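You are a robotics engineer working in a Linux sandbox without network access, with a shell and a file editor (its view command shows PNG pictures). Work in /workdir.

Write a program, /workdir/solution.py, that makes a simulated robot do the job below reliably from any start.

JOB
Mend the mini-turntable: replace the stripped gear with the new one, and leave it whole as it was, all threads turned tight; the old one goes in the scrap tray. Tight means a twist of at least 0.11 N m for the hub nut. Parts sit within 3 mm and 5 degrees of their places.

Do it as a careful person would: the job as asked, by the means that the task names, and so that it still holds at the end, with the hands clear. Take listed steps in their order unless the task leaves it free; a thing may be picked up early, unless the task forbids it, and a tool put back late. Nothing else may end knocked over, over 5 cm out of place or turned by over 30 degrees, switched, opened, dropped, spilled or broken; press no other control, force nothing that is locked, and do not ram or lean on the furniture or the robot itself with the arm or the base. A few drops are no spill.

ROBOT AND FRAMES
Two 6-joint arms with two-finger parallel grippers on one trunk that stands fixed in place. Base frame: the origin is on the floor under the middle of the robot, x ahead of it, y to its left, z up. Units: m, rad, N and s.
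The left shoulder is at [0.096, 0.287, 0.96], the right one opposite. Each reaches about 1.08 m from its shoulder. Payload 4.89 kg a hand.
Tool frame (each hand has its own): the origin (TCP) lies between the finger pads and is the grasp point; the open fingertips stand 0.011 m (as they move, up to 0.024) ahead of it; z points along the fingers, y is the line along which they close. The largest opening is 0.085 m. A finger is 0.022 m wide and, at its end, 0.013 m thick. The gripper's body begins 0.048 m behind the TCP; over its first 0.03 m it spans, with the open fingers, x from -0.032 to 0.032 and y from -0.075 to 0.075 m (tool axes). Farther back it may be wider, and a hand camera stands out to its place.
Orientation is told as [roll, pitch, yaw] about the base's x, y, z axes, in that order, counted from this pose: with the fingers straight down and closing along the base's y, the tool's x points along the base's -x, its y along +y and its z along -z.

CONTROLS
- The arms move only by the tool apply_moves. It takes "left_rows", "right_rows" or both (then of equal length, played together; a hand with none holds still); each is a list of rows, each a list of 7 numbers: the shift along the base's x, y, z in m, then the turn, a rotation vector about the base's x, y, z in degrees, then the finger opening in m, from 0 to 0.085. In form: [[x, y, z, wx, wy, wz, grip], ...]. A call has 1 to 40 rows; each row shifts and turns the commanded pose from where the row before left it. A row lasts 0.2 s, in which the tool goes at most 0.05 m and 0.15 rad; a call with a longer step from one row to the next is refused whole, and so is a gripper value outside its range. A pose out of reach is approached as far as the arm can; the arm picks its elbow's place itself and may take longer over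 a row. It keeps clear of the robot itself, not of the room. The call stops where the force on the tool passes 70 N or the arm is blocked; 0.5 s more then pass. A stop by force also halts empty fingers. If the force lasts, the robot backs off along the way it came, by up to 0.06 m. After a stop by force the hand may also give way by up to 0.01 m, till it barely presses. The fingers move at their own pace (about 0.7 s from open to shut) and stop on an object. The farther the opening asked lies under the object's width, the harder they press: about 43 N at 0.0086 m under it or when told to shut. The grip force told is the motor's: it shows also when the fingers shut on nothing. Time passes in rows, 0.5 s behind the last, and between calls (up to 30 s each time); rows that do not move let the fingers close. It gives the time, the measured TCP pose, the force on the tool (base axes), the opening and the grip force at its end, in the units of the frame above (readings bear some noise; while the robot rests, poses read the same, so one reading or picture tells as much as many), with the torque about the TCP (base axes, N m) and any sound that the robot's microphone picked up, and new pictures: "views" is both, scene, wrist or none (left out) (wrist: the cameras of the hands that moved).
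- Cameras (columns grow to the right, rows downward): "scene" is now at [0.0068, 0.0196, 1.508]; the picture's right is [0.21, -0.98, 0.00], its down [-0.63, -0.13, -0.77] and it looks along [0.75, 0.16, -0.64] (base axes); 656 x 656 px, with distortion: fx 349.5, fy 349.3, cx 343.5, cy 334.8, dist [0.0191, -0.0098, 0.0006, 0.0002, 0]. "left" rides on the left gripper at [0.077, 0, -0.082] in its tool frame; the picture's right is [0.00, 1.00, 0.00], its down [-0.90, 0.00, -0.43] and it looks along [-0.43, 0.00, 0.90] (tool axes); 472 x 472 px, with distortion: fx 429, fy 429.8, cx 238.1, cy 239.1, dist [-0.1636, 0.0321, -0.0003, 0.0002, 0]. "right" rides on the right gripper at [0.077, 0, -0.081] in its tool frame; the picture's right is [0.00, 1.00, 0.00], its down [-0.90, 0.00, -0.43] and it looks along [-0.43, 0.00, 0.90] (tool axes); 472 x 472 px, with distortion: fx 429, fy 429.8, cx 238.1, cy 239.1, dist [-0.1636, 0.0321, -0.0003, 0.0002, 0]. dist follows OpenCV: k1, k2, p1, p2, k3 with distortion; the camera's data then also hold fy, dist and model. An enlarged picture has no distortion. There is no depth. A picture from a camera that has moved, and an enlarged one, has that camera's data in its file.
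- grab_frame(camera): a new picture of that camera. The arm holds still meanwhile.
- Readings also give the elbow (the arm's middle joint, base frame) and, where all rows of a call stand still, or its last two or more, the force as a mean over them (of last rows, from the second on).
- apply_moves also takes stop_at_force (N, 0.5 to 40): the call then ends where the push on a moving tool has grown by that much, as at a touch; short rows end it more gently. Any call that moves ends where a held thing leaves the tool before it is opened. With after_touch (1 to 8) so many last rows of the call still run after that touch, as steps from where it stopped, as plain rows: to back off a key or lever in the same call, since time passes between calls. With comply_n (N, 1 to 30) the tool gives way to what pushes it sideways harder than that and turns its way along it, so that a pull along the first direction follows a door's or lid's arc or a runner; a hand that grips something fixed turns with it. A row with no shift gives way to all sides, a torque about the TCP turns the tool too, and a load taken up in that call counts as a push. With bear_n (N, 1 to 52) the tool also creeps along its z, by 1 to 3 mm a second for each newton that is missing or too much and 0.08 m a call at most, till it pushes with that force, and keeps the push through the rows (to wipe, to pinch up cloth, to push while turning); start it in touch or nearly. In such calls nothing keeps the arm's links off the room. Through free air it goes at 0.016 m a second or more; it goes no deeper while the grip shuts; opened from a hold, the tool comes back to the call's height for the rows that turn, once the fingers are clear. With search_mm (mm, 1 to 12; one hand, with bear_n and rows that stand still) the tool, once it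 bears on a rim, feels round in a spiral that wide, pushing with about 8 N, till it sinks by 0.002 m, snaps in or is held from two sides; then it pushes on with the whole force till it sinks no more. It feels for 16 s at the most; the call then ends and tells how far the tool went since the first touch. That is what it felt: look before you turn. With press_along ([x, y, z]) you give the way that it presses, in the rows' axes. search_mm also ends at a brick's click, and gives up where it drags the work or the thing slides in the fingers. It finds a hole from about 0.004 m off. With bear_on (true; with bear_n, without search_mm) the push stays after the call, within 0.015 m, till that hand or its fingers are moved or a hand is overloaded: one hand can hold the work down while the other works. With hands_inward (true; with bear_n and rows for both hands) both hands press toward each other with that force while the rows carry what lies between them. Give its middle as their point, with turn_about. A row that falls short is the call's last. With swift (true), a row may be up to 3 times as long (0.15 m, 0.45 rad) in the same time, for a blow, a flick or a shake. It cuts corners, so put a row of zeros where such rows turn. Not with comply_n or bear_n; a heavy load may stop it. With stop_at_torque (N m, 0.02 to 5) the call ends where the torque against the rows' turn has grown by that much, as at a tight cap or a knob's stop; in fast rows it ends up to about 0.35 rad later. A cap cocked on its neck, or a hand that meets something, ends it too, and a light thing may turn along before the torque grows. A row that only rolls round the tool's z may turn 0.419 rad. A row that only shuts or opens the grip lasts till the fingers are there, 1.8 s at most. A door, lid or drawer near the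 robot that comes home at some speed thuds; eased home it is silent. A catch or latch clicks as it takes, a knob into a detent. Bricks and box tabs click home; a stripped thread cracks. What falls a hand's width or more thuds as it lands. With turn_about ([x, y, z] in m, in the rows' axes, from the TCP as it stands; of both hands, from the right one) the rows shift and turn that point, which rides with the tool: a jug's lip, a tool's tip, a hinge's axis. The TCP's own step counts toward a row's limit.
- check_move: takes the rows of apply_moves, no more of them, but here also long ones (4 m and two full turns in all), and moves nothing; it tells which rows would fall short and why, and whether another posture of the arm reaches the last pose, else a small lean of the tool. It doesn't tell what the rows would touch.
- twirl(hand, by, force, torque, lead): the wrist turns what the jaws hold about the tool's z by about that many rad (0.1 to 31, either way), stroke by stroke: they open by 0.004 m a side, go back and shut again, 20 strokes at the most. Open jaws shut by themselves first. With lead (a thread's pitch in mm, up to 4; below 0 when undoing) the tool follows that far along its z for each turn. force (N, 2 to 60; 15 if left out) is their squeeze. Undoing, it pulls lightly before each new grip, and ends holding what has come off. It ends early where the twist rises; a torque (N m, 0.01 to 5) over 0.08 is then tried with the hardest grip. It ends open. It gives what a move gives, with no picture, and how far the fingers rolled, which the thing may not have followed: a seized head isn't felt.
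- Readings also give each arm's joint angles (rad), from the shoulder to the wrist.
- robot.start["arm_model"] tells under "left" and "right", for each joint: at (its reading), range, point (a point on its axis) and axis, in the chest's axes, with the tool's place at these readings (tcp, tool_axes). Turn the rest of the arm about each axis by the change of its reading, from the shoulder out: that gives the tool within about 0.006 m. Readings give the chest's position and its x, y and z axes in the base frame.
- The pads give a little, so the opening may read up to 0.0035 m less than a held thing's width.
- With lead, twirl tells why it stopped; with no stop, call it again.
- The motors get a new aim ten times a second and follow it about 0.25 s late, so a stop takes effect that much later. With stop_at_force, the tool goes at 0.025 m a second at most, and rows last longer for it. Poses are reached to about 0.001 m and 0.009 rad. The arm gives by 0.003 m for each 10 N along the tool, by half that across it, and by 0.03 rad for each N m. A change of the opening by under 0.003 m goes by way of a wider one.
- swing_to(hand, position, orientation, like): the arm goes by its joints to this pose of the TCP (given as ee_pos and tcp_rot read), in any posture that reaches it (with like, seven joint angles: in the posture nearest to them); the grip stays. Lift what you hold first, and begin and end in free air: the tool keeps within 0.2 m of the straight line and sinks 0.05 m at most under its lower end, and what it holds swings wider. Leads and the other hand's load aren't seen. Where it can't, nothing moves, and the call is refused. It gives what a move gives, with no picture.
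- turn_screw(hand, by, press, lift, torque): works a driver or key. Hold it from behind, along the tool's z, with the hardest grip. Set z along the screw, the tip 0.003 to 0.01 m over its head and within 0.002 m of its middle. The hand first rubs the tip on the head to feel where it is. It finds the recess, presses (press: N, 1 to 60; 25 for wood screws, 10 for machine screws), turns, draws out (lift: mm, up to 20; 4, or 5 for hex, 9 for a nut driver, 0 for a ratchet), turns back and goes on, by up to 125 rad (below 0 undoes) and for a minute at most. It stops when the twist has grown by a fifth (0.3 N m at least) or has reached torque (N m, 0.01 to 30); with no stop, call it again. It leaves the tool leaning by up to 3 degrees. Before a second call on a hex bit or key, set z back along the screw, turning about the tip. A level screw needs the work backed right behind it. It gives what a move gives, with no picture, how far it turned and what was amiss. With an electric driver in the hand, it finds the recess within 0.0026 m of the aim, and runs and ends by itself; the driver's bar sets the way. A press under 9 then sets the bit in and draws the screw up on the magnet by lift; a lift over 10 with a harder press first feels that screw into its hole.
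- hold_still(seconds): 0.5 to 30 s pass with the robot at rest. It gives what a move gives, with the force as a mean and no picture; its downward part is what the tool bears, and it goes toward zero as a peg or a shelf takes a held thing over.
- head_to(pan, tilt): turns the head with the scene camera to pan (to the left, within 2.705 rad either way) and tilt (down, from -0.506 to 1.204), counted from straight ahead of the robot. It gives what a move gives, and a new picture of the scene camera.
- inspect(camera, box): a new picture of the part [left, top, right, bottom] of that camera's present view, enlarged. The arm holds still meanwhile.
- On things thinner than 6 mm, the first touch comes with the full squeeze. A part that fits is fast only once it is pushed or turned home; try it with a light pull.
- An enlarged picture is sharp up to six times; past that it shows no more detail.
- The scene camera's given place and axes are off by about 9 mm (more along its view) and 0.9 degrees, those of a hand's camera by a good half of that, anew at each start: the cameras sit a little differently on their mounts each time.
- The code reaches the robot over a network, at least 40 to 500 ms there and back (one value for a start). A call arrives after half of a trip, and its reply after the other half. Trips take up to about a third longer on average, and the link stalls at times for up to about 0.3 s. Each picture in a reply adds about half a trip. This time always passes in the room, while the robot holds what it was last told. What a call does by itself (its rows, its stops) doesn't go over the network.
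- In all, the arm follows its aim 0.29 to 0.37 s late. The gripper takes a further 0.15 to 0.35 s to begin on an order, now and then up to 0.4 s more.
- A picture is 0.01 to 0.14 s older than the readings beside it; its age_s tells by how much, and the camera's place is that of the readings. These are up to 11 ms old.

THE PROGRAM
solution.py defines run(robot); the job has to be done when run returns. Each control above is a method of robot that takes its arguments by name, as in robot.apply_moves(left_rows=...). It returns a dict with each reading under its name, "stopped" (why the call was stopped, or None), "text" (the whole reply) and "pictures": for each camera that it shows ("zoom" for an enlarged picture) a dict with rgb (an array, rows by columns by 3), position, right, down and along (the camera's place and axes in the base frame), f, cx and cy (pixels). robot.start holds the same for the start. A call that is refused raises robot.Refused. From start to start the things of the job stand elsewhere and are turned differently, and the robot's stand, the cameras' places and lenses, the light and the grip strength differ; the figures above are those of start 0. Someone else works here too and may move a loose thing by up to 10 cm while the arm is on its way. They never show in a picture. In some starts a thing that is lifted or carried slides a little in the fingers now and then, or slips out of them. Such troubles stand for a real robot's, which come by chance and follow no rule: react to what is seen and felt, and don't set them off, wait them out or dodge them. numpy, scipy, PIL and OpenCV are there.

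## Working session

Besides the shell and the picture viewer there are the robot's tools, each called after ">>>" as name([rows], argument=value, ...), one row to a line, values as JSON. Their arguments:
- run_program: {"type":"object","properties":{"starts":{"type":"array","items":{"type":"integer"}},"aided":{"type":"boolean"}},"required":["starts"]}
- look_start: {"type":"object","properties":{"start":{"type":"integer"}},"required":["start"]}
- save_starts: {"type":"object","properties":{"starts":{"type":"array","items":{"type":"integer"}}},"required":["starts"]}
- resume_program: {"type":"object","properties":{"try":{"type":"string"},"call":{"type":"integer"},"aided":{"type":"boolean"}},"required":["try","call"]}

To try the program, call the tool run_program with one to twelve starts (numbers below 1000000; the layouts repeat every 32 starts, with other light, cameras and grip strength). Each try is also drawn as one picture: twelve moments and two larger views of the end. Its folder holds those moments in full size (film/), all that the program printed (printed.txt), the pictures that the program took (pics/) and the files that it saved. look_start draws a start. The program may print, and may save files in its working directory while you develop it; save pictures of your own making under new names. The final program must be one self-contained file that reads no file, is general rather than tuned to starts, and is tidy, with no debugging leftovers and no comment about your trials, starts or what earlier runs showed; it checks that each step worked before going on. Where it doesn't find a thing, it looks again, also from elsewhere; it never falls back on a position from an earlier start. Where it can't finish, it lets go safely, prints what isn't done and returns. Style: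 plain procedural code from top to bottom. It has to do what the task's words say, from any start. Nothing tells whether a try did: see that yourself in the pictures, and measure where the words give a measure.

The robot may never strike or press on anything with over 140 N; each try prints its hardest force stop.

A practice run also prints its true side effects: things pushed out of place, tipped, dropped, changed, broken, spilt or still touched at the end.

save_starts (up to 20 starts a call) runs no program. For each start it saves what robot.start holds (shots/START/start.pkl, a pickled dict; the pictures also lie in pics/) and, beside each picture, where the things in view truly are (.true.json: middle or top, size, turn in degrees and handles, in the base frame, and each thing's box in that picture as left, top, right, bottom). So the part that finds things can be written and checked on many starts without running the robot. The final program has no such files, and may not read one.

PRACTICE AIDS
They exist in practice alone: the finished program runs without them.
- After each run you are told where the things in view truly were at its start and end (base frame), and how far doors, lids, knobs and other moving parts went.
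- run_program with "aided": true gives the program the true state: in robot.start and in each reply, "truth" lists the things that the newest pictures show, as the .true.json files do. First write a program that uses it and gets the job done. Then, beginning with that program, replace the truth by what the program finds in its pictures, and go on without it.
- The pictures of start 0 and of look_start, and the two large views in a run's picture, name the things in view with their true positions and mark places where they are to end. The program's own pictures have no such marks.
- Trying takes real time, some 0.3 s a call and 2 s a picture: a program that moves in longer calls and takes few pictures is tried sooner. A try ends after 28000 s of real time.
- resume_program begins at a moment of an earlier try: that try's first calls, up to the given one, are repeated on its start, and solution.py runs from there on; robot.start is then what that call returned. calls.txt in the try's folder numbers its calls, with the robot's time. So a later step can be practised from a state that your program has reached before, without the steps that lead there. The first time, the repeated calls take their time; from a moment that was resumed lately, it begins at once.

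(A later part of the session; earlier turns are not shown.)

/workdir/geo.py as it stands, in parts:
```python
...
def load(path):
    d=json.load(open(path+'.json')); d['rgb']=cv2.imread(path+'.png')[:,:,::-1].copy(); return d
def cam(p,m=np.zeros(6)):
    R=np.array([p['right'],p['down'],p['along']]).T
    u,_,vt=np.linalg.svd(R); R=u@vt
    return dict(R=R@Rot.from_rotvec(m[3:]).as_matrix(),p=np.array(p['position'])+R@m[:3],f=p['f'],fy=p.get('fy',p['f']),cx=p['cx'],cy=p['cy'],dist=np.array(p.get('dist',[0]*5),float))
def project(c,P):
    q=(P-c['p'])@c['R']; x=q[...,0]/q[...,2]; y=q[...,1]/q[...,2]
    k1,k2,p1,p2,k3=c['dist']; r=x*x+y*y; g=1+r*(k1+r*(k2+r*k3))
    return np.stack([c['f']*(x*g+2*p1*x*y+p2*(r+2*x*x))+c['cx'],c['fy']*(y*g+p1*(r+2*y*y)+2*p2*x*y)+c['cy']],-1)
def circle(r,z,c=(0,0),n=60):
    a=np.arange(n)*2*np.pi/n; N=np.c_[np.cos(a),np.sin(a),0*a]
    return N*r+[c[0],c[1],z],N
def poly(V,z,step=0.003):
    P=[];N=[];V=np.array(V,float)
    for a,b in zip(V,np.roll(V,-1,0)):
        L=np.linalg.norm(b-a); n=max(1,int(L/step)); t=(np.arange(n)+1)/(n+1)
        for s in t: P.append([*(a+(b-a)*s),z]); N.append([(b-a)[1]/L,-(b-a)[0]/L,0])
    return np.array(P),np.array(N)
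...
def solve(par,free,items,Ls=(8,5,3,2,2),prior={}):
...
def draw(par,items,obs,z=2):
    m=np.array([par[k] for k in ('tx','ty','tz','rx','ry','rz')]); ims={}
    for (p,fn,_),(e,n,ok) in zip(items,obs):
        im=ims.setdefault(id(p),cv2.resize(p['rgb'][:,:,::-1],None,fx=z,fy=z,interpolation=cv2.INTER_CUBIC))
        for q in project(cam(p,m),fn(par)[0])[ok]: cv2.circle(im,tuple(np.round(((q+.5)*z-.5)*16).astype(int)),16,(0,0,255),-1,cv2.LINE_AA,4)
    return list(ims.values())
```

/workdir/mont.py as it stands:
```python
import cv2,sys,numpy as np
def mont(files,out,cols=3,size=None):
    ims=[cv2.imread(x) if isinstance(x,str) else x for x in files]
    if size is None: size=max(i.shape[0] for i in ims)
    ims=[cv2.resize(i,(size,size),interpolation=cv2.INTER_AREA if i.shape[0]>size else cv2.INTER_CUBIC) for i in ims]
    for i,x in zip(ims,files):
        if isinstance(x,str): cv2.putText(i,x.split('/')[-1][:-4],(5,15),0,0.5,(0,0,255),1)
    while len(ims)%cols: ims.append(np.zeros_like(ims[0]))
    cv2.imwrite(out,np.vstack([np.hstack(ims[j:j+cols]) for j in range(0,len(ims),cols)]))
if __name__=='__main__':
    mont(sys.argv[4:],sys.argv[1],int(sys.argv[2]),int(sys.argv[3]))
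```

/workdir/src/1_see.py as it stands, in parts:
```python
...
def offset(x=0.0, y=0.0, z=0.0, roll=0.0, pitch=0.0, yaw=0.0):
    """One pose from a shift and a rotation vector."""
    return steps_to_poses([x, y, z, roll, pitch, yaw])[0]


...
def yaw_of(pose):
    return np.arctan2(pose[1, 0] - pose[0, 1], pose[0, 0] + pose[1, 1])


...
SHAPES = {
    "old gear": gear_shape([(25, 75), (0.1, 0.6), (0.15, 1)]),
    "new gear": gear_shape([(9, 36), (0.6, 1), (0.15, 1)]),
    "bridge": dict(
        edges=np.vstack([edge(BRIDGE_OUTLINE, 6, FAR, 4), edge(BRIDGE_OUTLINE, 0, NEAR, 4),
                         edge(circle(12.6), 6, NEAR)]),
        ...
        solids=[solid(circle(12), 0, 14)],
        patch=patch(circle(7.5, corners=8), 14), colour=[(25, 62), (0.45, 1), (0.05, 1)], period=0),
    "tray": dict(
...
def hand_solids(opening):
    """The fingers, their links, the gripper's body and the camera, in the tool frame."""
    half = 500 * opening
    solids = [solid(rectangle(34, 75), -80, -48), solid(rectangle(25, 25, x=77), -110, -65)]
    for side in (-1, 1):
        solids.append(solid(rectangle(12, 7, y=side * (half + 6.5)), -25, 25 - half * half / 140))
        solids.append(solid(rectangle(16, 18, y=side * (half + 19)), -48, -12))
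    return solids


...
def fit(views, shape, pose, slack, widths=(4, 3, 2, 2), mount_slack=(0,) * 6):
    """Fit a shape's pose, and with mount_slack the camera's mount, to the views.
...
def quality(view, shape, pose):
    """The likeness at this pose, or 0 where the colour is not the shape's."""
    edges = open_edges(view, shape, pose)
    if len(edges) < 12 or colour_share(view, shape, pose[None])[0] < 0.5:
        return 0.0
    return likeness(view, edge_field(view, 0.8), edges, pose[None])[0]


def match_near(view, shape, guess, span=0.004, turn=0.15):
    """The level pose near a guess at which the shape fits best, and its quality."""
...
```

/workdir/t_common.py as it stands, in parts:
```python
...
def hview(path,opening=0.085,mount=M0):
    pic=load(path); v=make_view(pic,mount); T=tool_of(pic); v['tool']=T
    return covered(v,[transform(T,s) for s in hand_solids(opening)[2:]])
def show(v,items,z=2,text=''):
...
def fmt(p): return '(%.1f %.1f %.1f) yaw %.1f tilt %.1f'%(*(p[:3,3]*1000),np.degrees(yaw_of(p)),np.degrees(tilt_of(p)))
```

View /workdir/v/a.png

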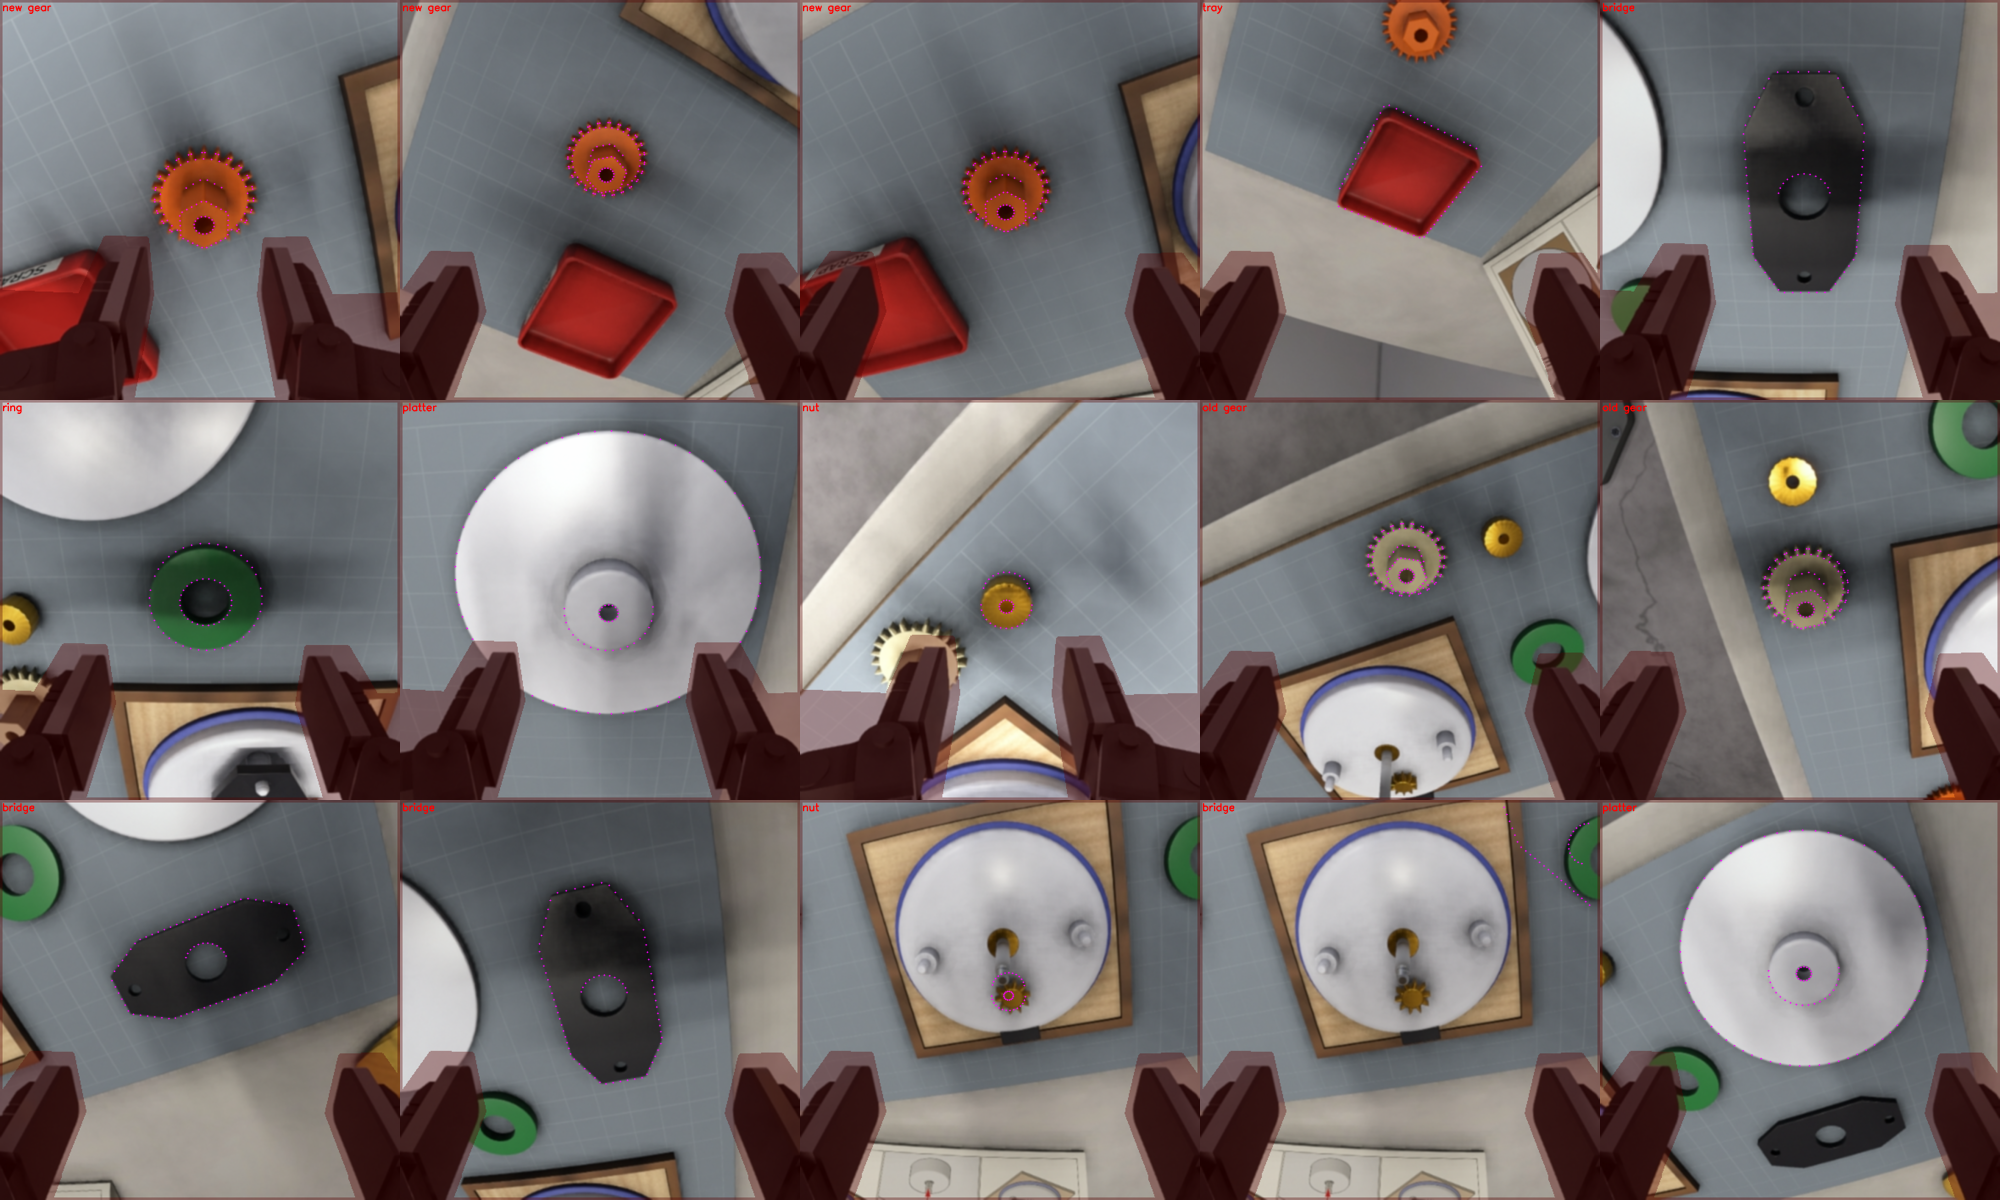

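```bash
cd /workdir && sed -i 's/colour=\[(25, 62), (0.45, 1), (0.05, 1)\]/colour=[(25, 65), (0.25, 1), (0.05, 1)]/; s/solid(rectangle(12, 7, y=side \* (half + 6.5)), -25, 25 - half \* half \/ 140)/solid(rectangle(11, 6.5, y=side * (half + 6.5)), -25, 24 - half * half \/ 140)/; s/solid(rectangle(16, 18, y=side \* (half + 19)), -48, -12)/solid(rectangle(15, 18, y=side * (half + 19)), -48, -16)/' src/1_see.py && cat > t_held.py <<'EOF'
from t_common import *
Z=0.766
D='runs/010_start0/pics/'; G='runs/008_start0/pics/'; H='runs/007_start0/pics/'
# file, width, part, tcp above foot, yaw of part
cases=[(D+'111_left',.02,'new gear',.037,114),(D+'114_left',.02,'new gear',.037,-45),(D+'118_left',.02,'new gear',.037,-45),(D+'128_left',.054,'bridge',.0215,-45),(D+'131_left',.054,'bridge',.0215,-45),(D+'135_left',.054,'bridge',.0215,-45),
(D+'145_left',.054,'ring',.0215,0),(D+'149_left',.054,'ring',.0215,0),(D+'152_left',.054,'ring',.0215,0),(D+'163_left',.04,'platter',.031,0),(D+'166_left',.04,'platter',.031,0),(D+'169_left',.04,'platter',.031,0),
(D+'180_left',.024,'nut',.0265,0),(D+'183_left',.024,'nut',.0265,0),(D+'186_left',.024,'nut',.0265,0),(G+'085_left',.02,'old gear',.037,-45),(G+'087_left',.02,'old gear',.037,-45),(G+'069_left',.054,'bridge',.0195,-45),(G+'053_left',.054,'ring',.0215,0),(H+'032_left',.04,'platter',.031,0)]
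ims=[]
for f,o,n,g,y in cases:
    v=hview(f,o); T=v['tool']; sh=SHAPES[n]
    guess=T@offset(z=g,pitch=np.pi); guess=guess@offset(yaw=np.radians(y)-yaw_of(guess))
    p,q=match_near(v,sh,guess)
    p6,_,m=fit([v],sh,p,[.004,.004,.004,.1,.1,.1 if sh['period'] else 0],(3,2,2))
    h=np.linalg.inv(T)@p; h6=np.linalg.inv(T)@p6
    print(f[-8:],n,'%.2f'%q,np.round(h[:3,3]*1000,2),'| 6dof %.2f'%quality(v,sh,p6),np.round(h6[:3,3]*1000,2),'tilt',np.round(np.degrees(h6[:2,2]),1),'miss %.2f'%m,fmt(p))
    ims.append(show(v,[(sh,p)],2,n)[304:,152:792])
mont(ims,'v/a.png',5,400)
EOF
python3 t_held.py
```

```text
111_left new gear 0.72 [-0.07  0.09 37.  ] | 6dof 0.72 [-0.43 -0.05 37.02] tilt [1.  0.4] miss 0.43 (871.9 114.8 766.1) yaw 115.5 tilt 0.4
114_left new gear 0.63 [-0.13  0.21 37.  ] | 6dof 0.63 [-0.23 -0.41 37.39] tilt [-0.4  1.2] miss 0.27 (795.1 264.5 863.0) yaw -45.7 tilt 0.4
118_left new gear 0.42 [-0.26  0.39 37.  ] | 6dof 0.43 [-0.46  0.04 37.41] tilt [-0.2  0.6] miss 0.50 (794.3 264.2 790.9) yaw -43.1 tilt 0.9
128_left bridge 0.74 [-0.14  0.12 21.5 ] | 6dof 0.75 [ 0.06  0.1  21.09] tilt [0.  0.4] miss 0.21 (683.4 463.3 764.8) yaw -45.3 tilt 0.6
131_left bridge 0.93 [-0.24  0.1  21.5 ] | 6dof 0.94 [-0.13  0.1  21.21] tilt [0.1 0.5] miss 0.21 (794.8 264.1 878.3) yaw -45.3 tilt 0.1
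135_left bridge 0.83 [-0.32  0.09 21.5 ] | 6dof 0.84 [-0.03  0.11 21.09] tilt [0.  0.4] miss 0.28 (795.5 264.3 800.8) yaw -45.3 tilt 0.7
145_left ring 0.86 [-1.13  0.21 21.5 ] | 6dof 0.88 [-1.35  0.11 22.  ] tilt [-0.6  0.1] miss 0.14 (675.6 341.7 765.3) yaw -0.0 tilt 0.0
149_left ring 0.88 [-1.1   0.13 21.5 ] | 6dof 0.89 [-1.35  0.13 22.02] tilt [-0.4  0.1] miss 0.09 (796.6 264.2 877.2) yaw -0.0 tilt 0.5
152_left ring 0.63 [-1.12  0.17 21.5 ] | 6dof 0.63 [-1.09  0.14 21.56] tilt [-0.5  0.2] miss 0.14 (796.9 264.3 807.1) yaw -0.0 tilt 0.7
163_left platter 0.65 [ 1.13 -0.17 31.  ] | 6dof 0.72 [1.170e+00 3.000e-02 3.049e+01] tilt [-0.8  0.6] miss 0.10 (558.7 386.5 764.7) yaw -0.0 tilt 0.5
166_left platter 0.61 [ 1.1   0.27 31.  ] | 6dof 0.76 [ 1.14  0.06 29.83] tilt [0.5 0.5] miss 0.27 (794.2 262.9 869.5) yaw -0.0 tilt 0.0
169_left platter 0.49 [ 1.15  0.15 31.  ] | 6dof 0.65 [1.150e+00 2.000e-02 2.992e+01] tilt [0.6 0.5] miss 0.37 (794.9 263.8 814.5) yaw -0.0 tilt 0.0
180_left nut 0.77 [-1.35  0.19 26.5 ] | 6dof 0.76 [-0.13  0.04 25.07] tilt [0.3 0.6] miss 0.26 (613.7 264.2 764.0) yaw 0.0 tilt 0.4
183_left nut 0.67 [-1.31  0.18 26.5 ] | 6dof 0.67 [-1.32  0.34 26.23] tilt [ 1.4 -0.7] miss 0.17 (796.4 263.5 872.8) yaw 0.0 tilt 0.7
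186_left nut 0.81 [-1.33  0.17 26.5 ] | 6dof 0.83 [-2.86  0.05 27.56] tilt [3.1 0.5] miss 0.17 (797.0 264.2 841.9) yaw 0.0 tilt 0.7
085_left old gear 0.45 [ 0.15  0.41 37.  ] | 6dof 0.42 [ 1.01 -0.49 35.89] tilt [0.1 1.7] miss 0.40 (795.2 264.3 790.1) yaw -42.9 tilt 0.1
087_left old gear 0.57 [ 0.11  0.18 37.  ] | 6dof 0.55 [ 0.72 -0.12 36.18] tilt [0.1 0.5] miss 0.37 (795.3 263.6 858.2) yaw -47.5 tilt 0.5
069_left bridge 0.94 [ 0.62  0.11 19.5 ] | 6dof 0.94 [ 0.87  0.12 18.98] tilt [-0.   0.3] miss 0.16 (794.5 265.6 865.2) yaw -44.8 tilt 0.8
053_left ring 0.87 [-0.46  0.16 21.5 ] | 6dof 0.87 [-0.32  0.2  21.34] tilt [-0.6 -0.6] miss 0.10 (795.4 263.8 865.2) yaw -0.0 tilt 0.8
032_left platter 0.65 [ 0.66  0.16 31.  ] | 6dof 0.74 [ 0.72  0.05 30.12] tilt [0.3 0.5] miss 0.35 (795.3 264.1 868.1) yaw -0.0 tilt 0.9
```

View /workdir/v/a.png

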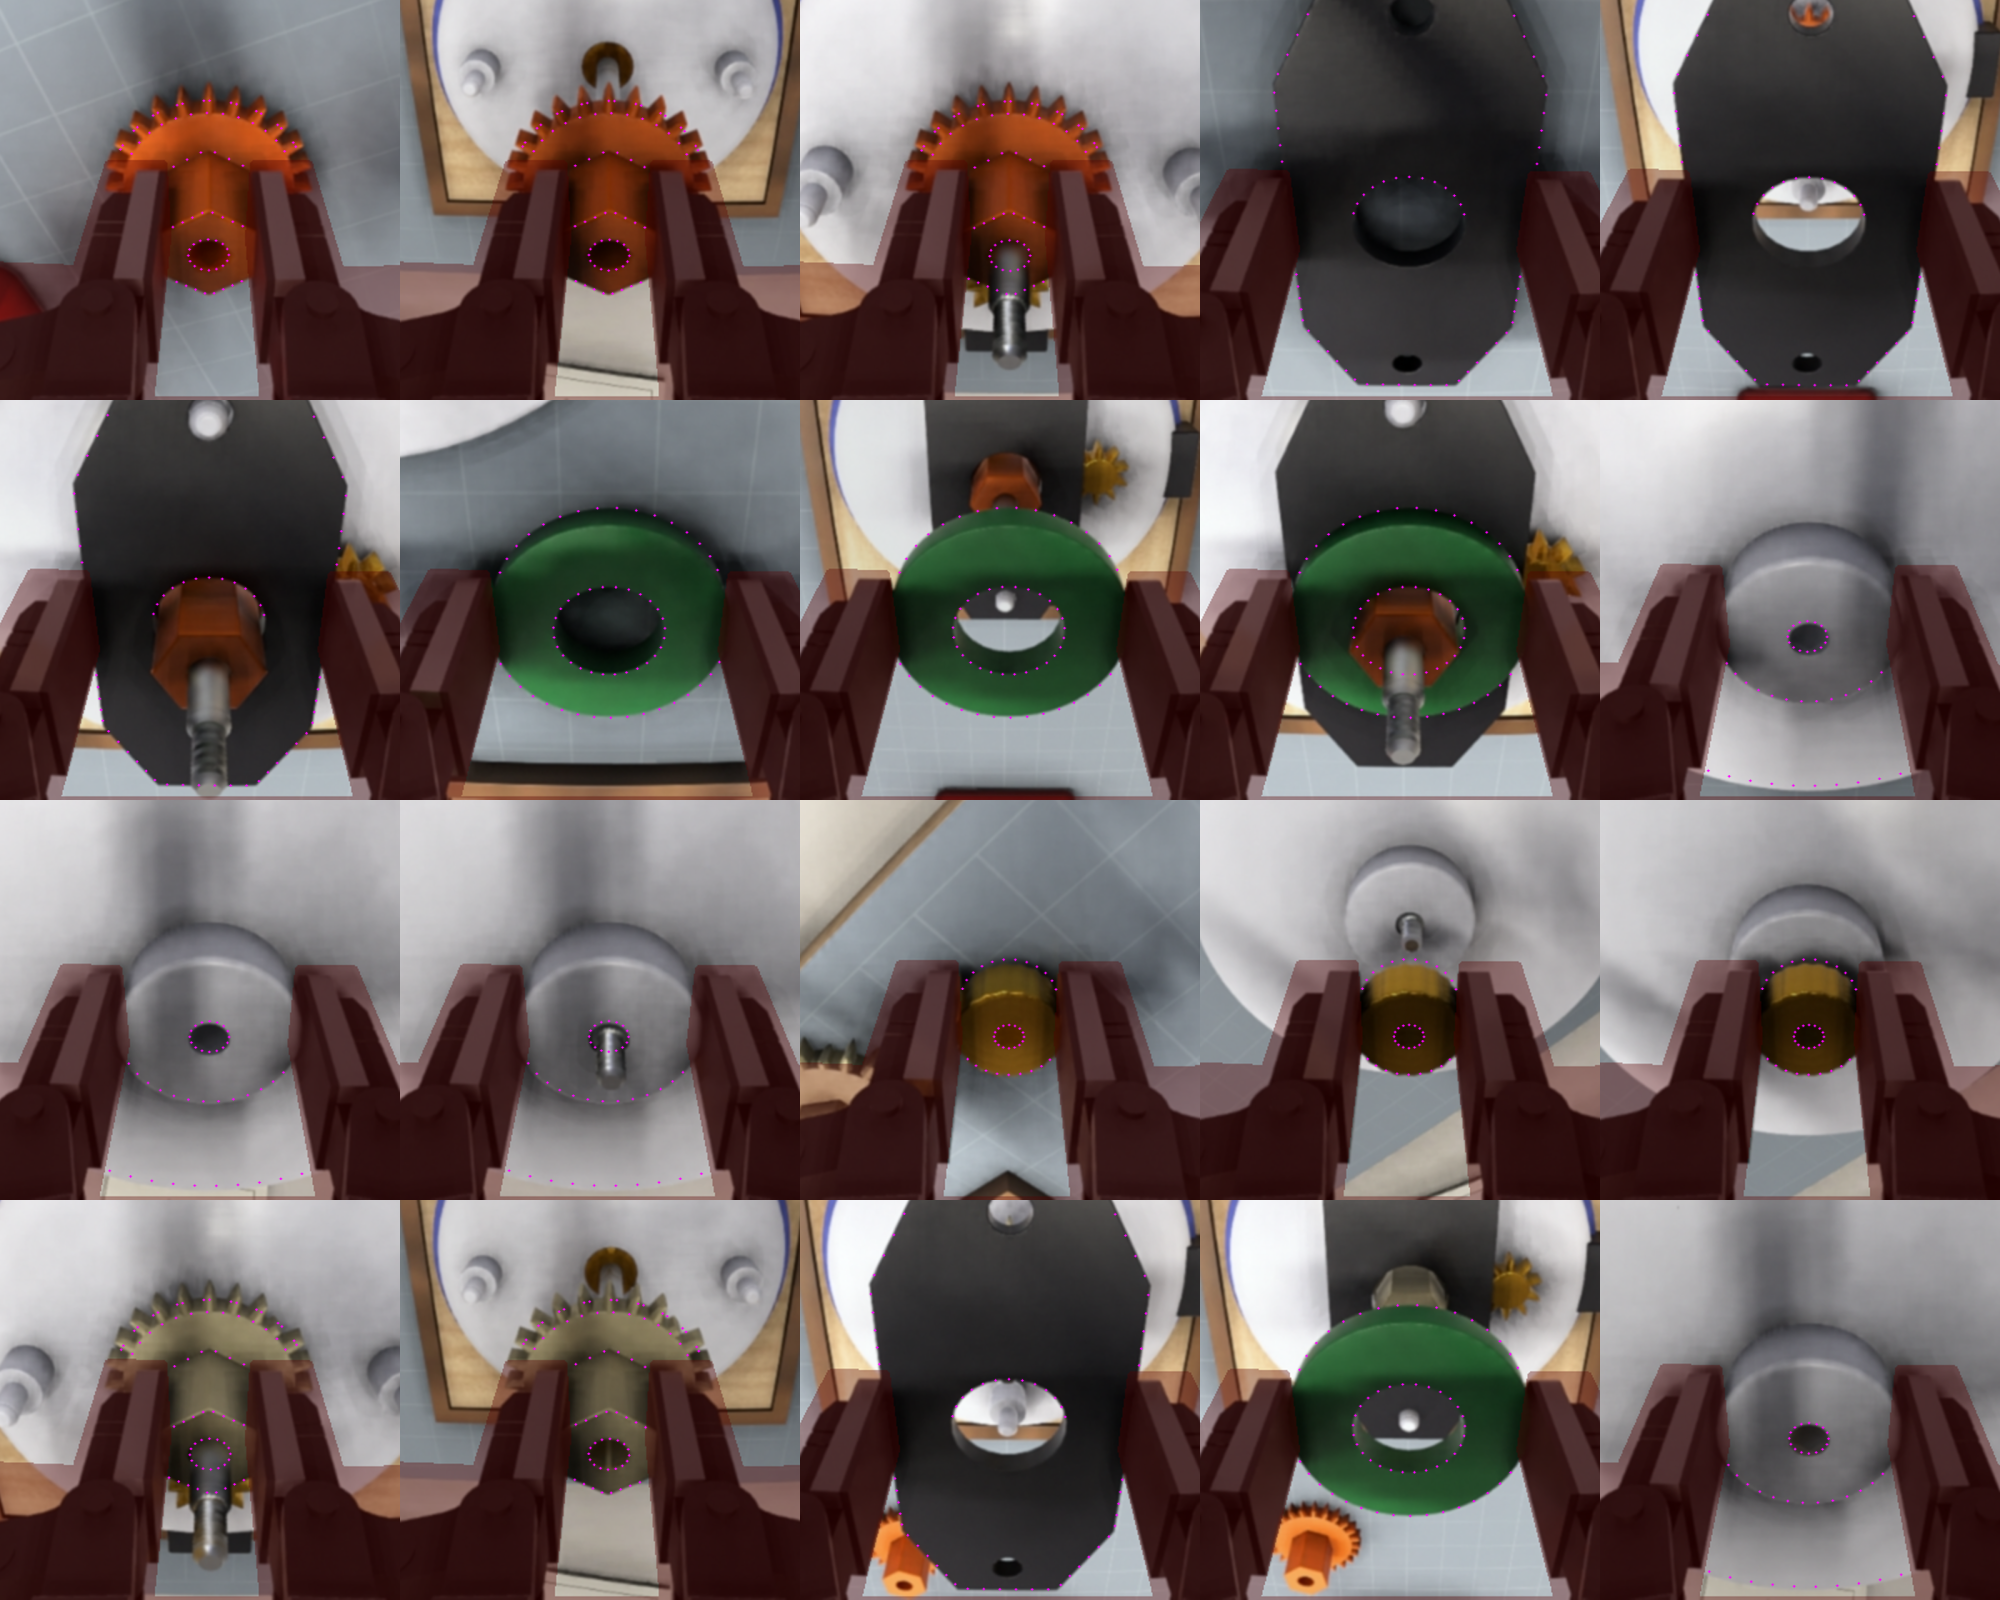

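```bash
cd /workdir && cat > m5.py <<'EOF'
from geo import *; from mont import mont
import glob,warnings; warnings.simplefilter('ignore')
V=[load(f[:-4]) for f in sorted(glob.glob('runs/013_start0/pics/*_left.png'))[1:11]]
par=json.load(open('par0.json')); print({k:round(v*1000,2) for k,v in par.items()})
Z=par['zn']-0.086
E={'pf':(74.9,54.6,-1,100),'pn':(74.9,50.4,1,100),'hf':(19.7,71.2,-1,40),'hn':(20,56,1,40),'nf':(11.7,85.6,-1,40),'nn':(11.7,73,1,40),'nb':(3.3,86,0,20)}
items=[]
for k,(r,z,s,n) in E.items():
    par['r'+k]=r/1000; par['z'+k]=Z+z/1000
    for p in V: items.append((p,(lambda k,n:lambda q:circle(q['r'+k],q['z'+k],(q['x'],q['y']),n))(k,n),s))
M=['tx','ty','tz','rx','ry','rz']
free=M+['x','y']+[a+k for k in E for a in 'rz']
par,r,obs=solve(par,free,items,Ls=(3,2,2))
print({k:round(par[k]*1000,2) for k in M+['x','y']})
for i,k in enumerate(E): print(k,'r %.2f z %.2f'%(par['r'+k]*1000,(par['z'+k]-par['znb'])*1000+86),par['z'+k],np.round(np.median(abs(np.concatenate(r[i*10:i*10+10]))),2))
ims=draw(par,items,obs,4)
out=[]
for p,im in zip(V,ims):
    c=np.int32(project(cam(p,np.array([par[k] for k in M])),np.array([par['x'],par['y'],0.84]))*4); out.append(im[c[1]-250:c[1]+250,c[0]-250:c[0]+250])
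mont(out,'v/a.png',5,400)
L=lambda *n:[load('runs/014_start0/pics/%03d_left'%i) for i in n]
B=L(105,106,107,108,109,110,111,113,114,115)
q=dict(par,r=0.0719,z=0.7755,r2=0.0669,z2=0.785,r3=0.010,z3=0.7905,hf=0.084,zf=0.774,hn=0.084,zn=0.766)
cc=lambda r,z,n=60:(lambda q:circle(q[r],q[z],(q['x'],q['y']),n))
def sq(h,z):
    def f(q):
        P,N=poly([(1,1),(-1,1),(-1,-1),(1,-1)],0,0.1); R=Rot.from_euler('z',q['yaw']).as_matrix()
        return (P*q[h])@R.T+[q['fx'],q['fy'],q[z]],N@R.T
    return f
items=[(p,cc('r','z',100),1) for p in B]+[(p,cc('r2','z2',100),-1) for p in B]+[(p,cc('r3','z3',30),0) for p in B]+[(p,sq('hf','zf'),-1) for p in B]+[(p,sq('hn','zn'),1) for p in B]
fr=['x','y','r','z','r2','z2','r3','z3','hf','zf','hn','zn','fx','fy','yaw']
q,r,obs=solve(q,fr,items,Ls=(4,3,2,2))
print({k:round(q[k]*1000,2) for k in fr},[np.round(np.median(abs(np.concatenate(r[i*10:i*10+10]))),2) for i in range(5)])
EOF
python3 m5.py
```

```text
{'tx': -0.05, 'ty': 0.87, 'tz': 2.09, 'rx': -8.06, 'ry': -10.07, 'rz': -4.87, 'x': 794.88, 'y': 264.31, 'rp': 74.68, 'zp': 820.73, 'rn': 11.61, 'rb': 3.28, 'zn': 851.6, 'hf': 84.2, 'zf': 773.68, 'yaw': -785.63, 'zp2': 820.7, 'rp2': 75.08, 'rh': 20.0, 'zh': 836.5, 'fx': 794.97, 'fy': 264.28}
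{'tx': np.float64(-0.09), 'ty': np.float64(1.14), 'tz': np.float64(1.95), 'rx': np.float64(-7.17), 'ry': np.float64(-9.95), 'rz': np.float64(-4.89), 'x': np.float64(794.87), 'y': np.float64(264.28)}
pf r 74.70 z 55.00 0.8208349905679904 0.16
pn r 75.06 z 54.82 0.820651311625399 0.38
hf r 19.78 z 70.17 0.8360101747300316 0.44
hn r 20.07 z 55.68 0.8215188085862732 0.21
nf r 11.84 z 85.50 0.8513366289290127 0.29
nn r 11.81 z 75.61 0.8414466376949914 0.33
nb r 3.28 z 86.00 0.8518360064947749 0.24
{'x': np.float64(794.95), 'y': np.float64(264.2), 'r': np.float64(71.89), 'z': np.float64(771.58), 'r2': np.float64(67.0), 'z2': np.float64(784.65), 'r3': np.float64(10.01), 'z3': np.float64(790.31), 'hf': np.float64(84.29), 'zf': np.float64(773.61), 'hn': np.float64(83.91), 'zn': np.float64(771.64), 'fx': np.float64(794.92), 'fy': np.float64(264.4), 'yaw': np.float64(-786.06)} [np.float64(0.08), np.float64(0.18), np.float64(0.25), np.float64(0.17), np.float64(0.05)]
```

View /workdir/v/a.png

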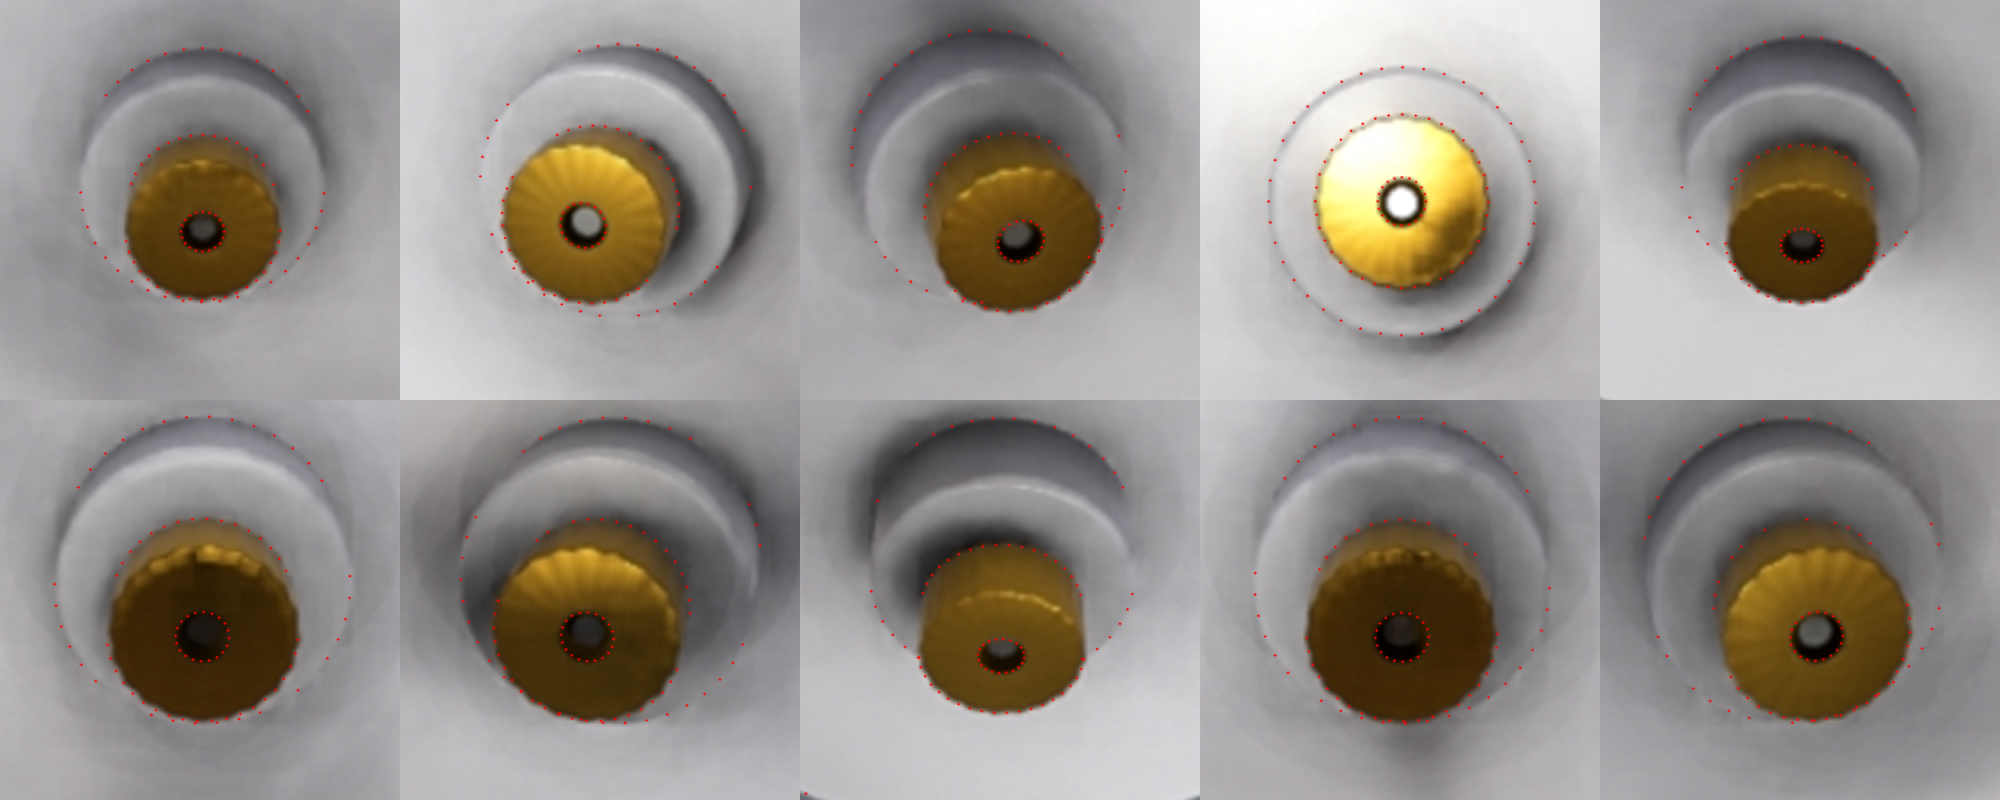

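```bash
cd /workdir && for r in 005 006 010 011 012; do echo "#### $r"; grep -v "^   T" runs/${r}_start0/printed.txt | grep -v -e "^right" -e "^chest" -e "^head" -e joint -e elbow | cut -c1-330 | tail -n +1 | grep -n -i -e twirl -e rolled -e strokes -e "^stopped" -e "^left_ee_pos" -e "^left_tcp" -e "^clock" | head -n 24; done; cat runs/011_start0/solution.py | head -n 30
```

```text
#### 005
#### 006
#### 010
#### 011
2:== twirl | clock: 489.7 ; ee_pos: [0.7952, 0.2649, 0.8744] ; tcp_rot: [0.016, 0.005, -2.425] ; wrist_force: [0.9, 0.3, -0.1] ; mean force: [0.07, 0.07, 0.1] ; torque: [0.02, 0.02, -0.03] ; grip_width: 0.0354 ; finger_force: 0.1 ; fingers rolled: 14.992 ; strokes: 6
4:== twirl | clock: 553.3 ; ee_pos: [0.7953, 0.2651, 0.8733] ; tcp_rot: [0.009, -0.003, -1.711] ; wrist_force: [0.2, -0.1, 0.0] ; mean force: [0.19, -0.05, 0.1] ; torque: [0.01, 0.01, -0.01] ; grip_width: 0.0354 ; finger_force: 0.0 ; fingers rolled: 14.992 ; strokes: 6
6:== twirl | clock: 600.3 ; ee_pos: [0.7952, 0.2655, 0.8724] ; tcp_rot: [-0.019, -0.014, -0.093] ; wrist_force: [0.0, -0.4, 0.2] ; mean force: [0.01, -0.07, 0.0] ; torque: [0.02, -0.02, 0.0] ; grip_width: 0.0354 ; finger_force: 0.1 ; fingers rolled: 7.54 ; strokes: 5 ; stopped: the twist at the wrist rose to the torque asked for
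9:clock: 600.3
10:left_ee_pos: [0.7952, 0.2655, 0.8724]
11:left_tcp_rot: [-0.019, -0.014, -0.093]
17:fingers rolled: 7.54
18:strokes: 5
19:stopped: the twist at the wrist rose to the torque asked for
#### 012
import sys; sys.path.insert(0,'/workdir')
from lib import *
def run(robot):
    b=B(robot); h='left'
    b.note(robot.hold_still(seconds=0.5),'hold')
    for i in range(5):
        r=b.note(robot.twirl(hand=h,by=15,force=30,lead=1.0,torque=0.15),'twirl')
        b.snap(h); print(b.truth['hub nut'], b.truth['mini-turntable platter'])
        if r['stopped']: print(r['stopped']); break
    print(r['text'])
    b.fingers(h,0)
    for i in range(14):
        r=b.note(robot.apply_moves(left_rows=[[0,0,0,0,0,-1.0,0],[0,0,0,0,0,0,0],[0,0,0,0,0,0,0]]),'turn')
    b.snap(h)
    b.show()
```

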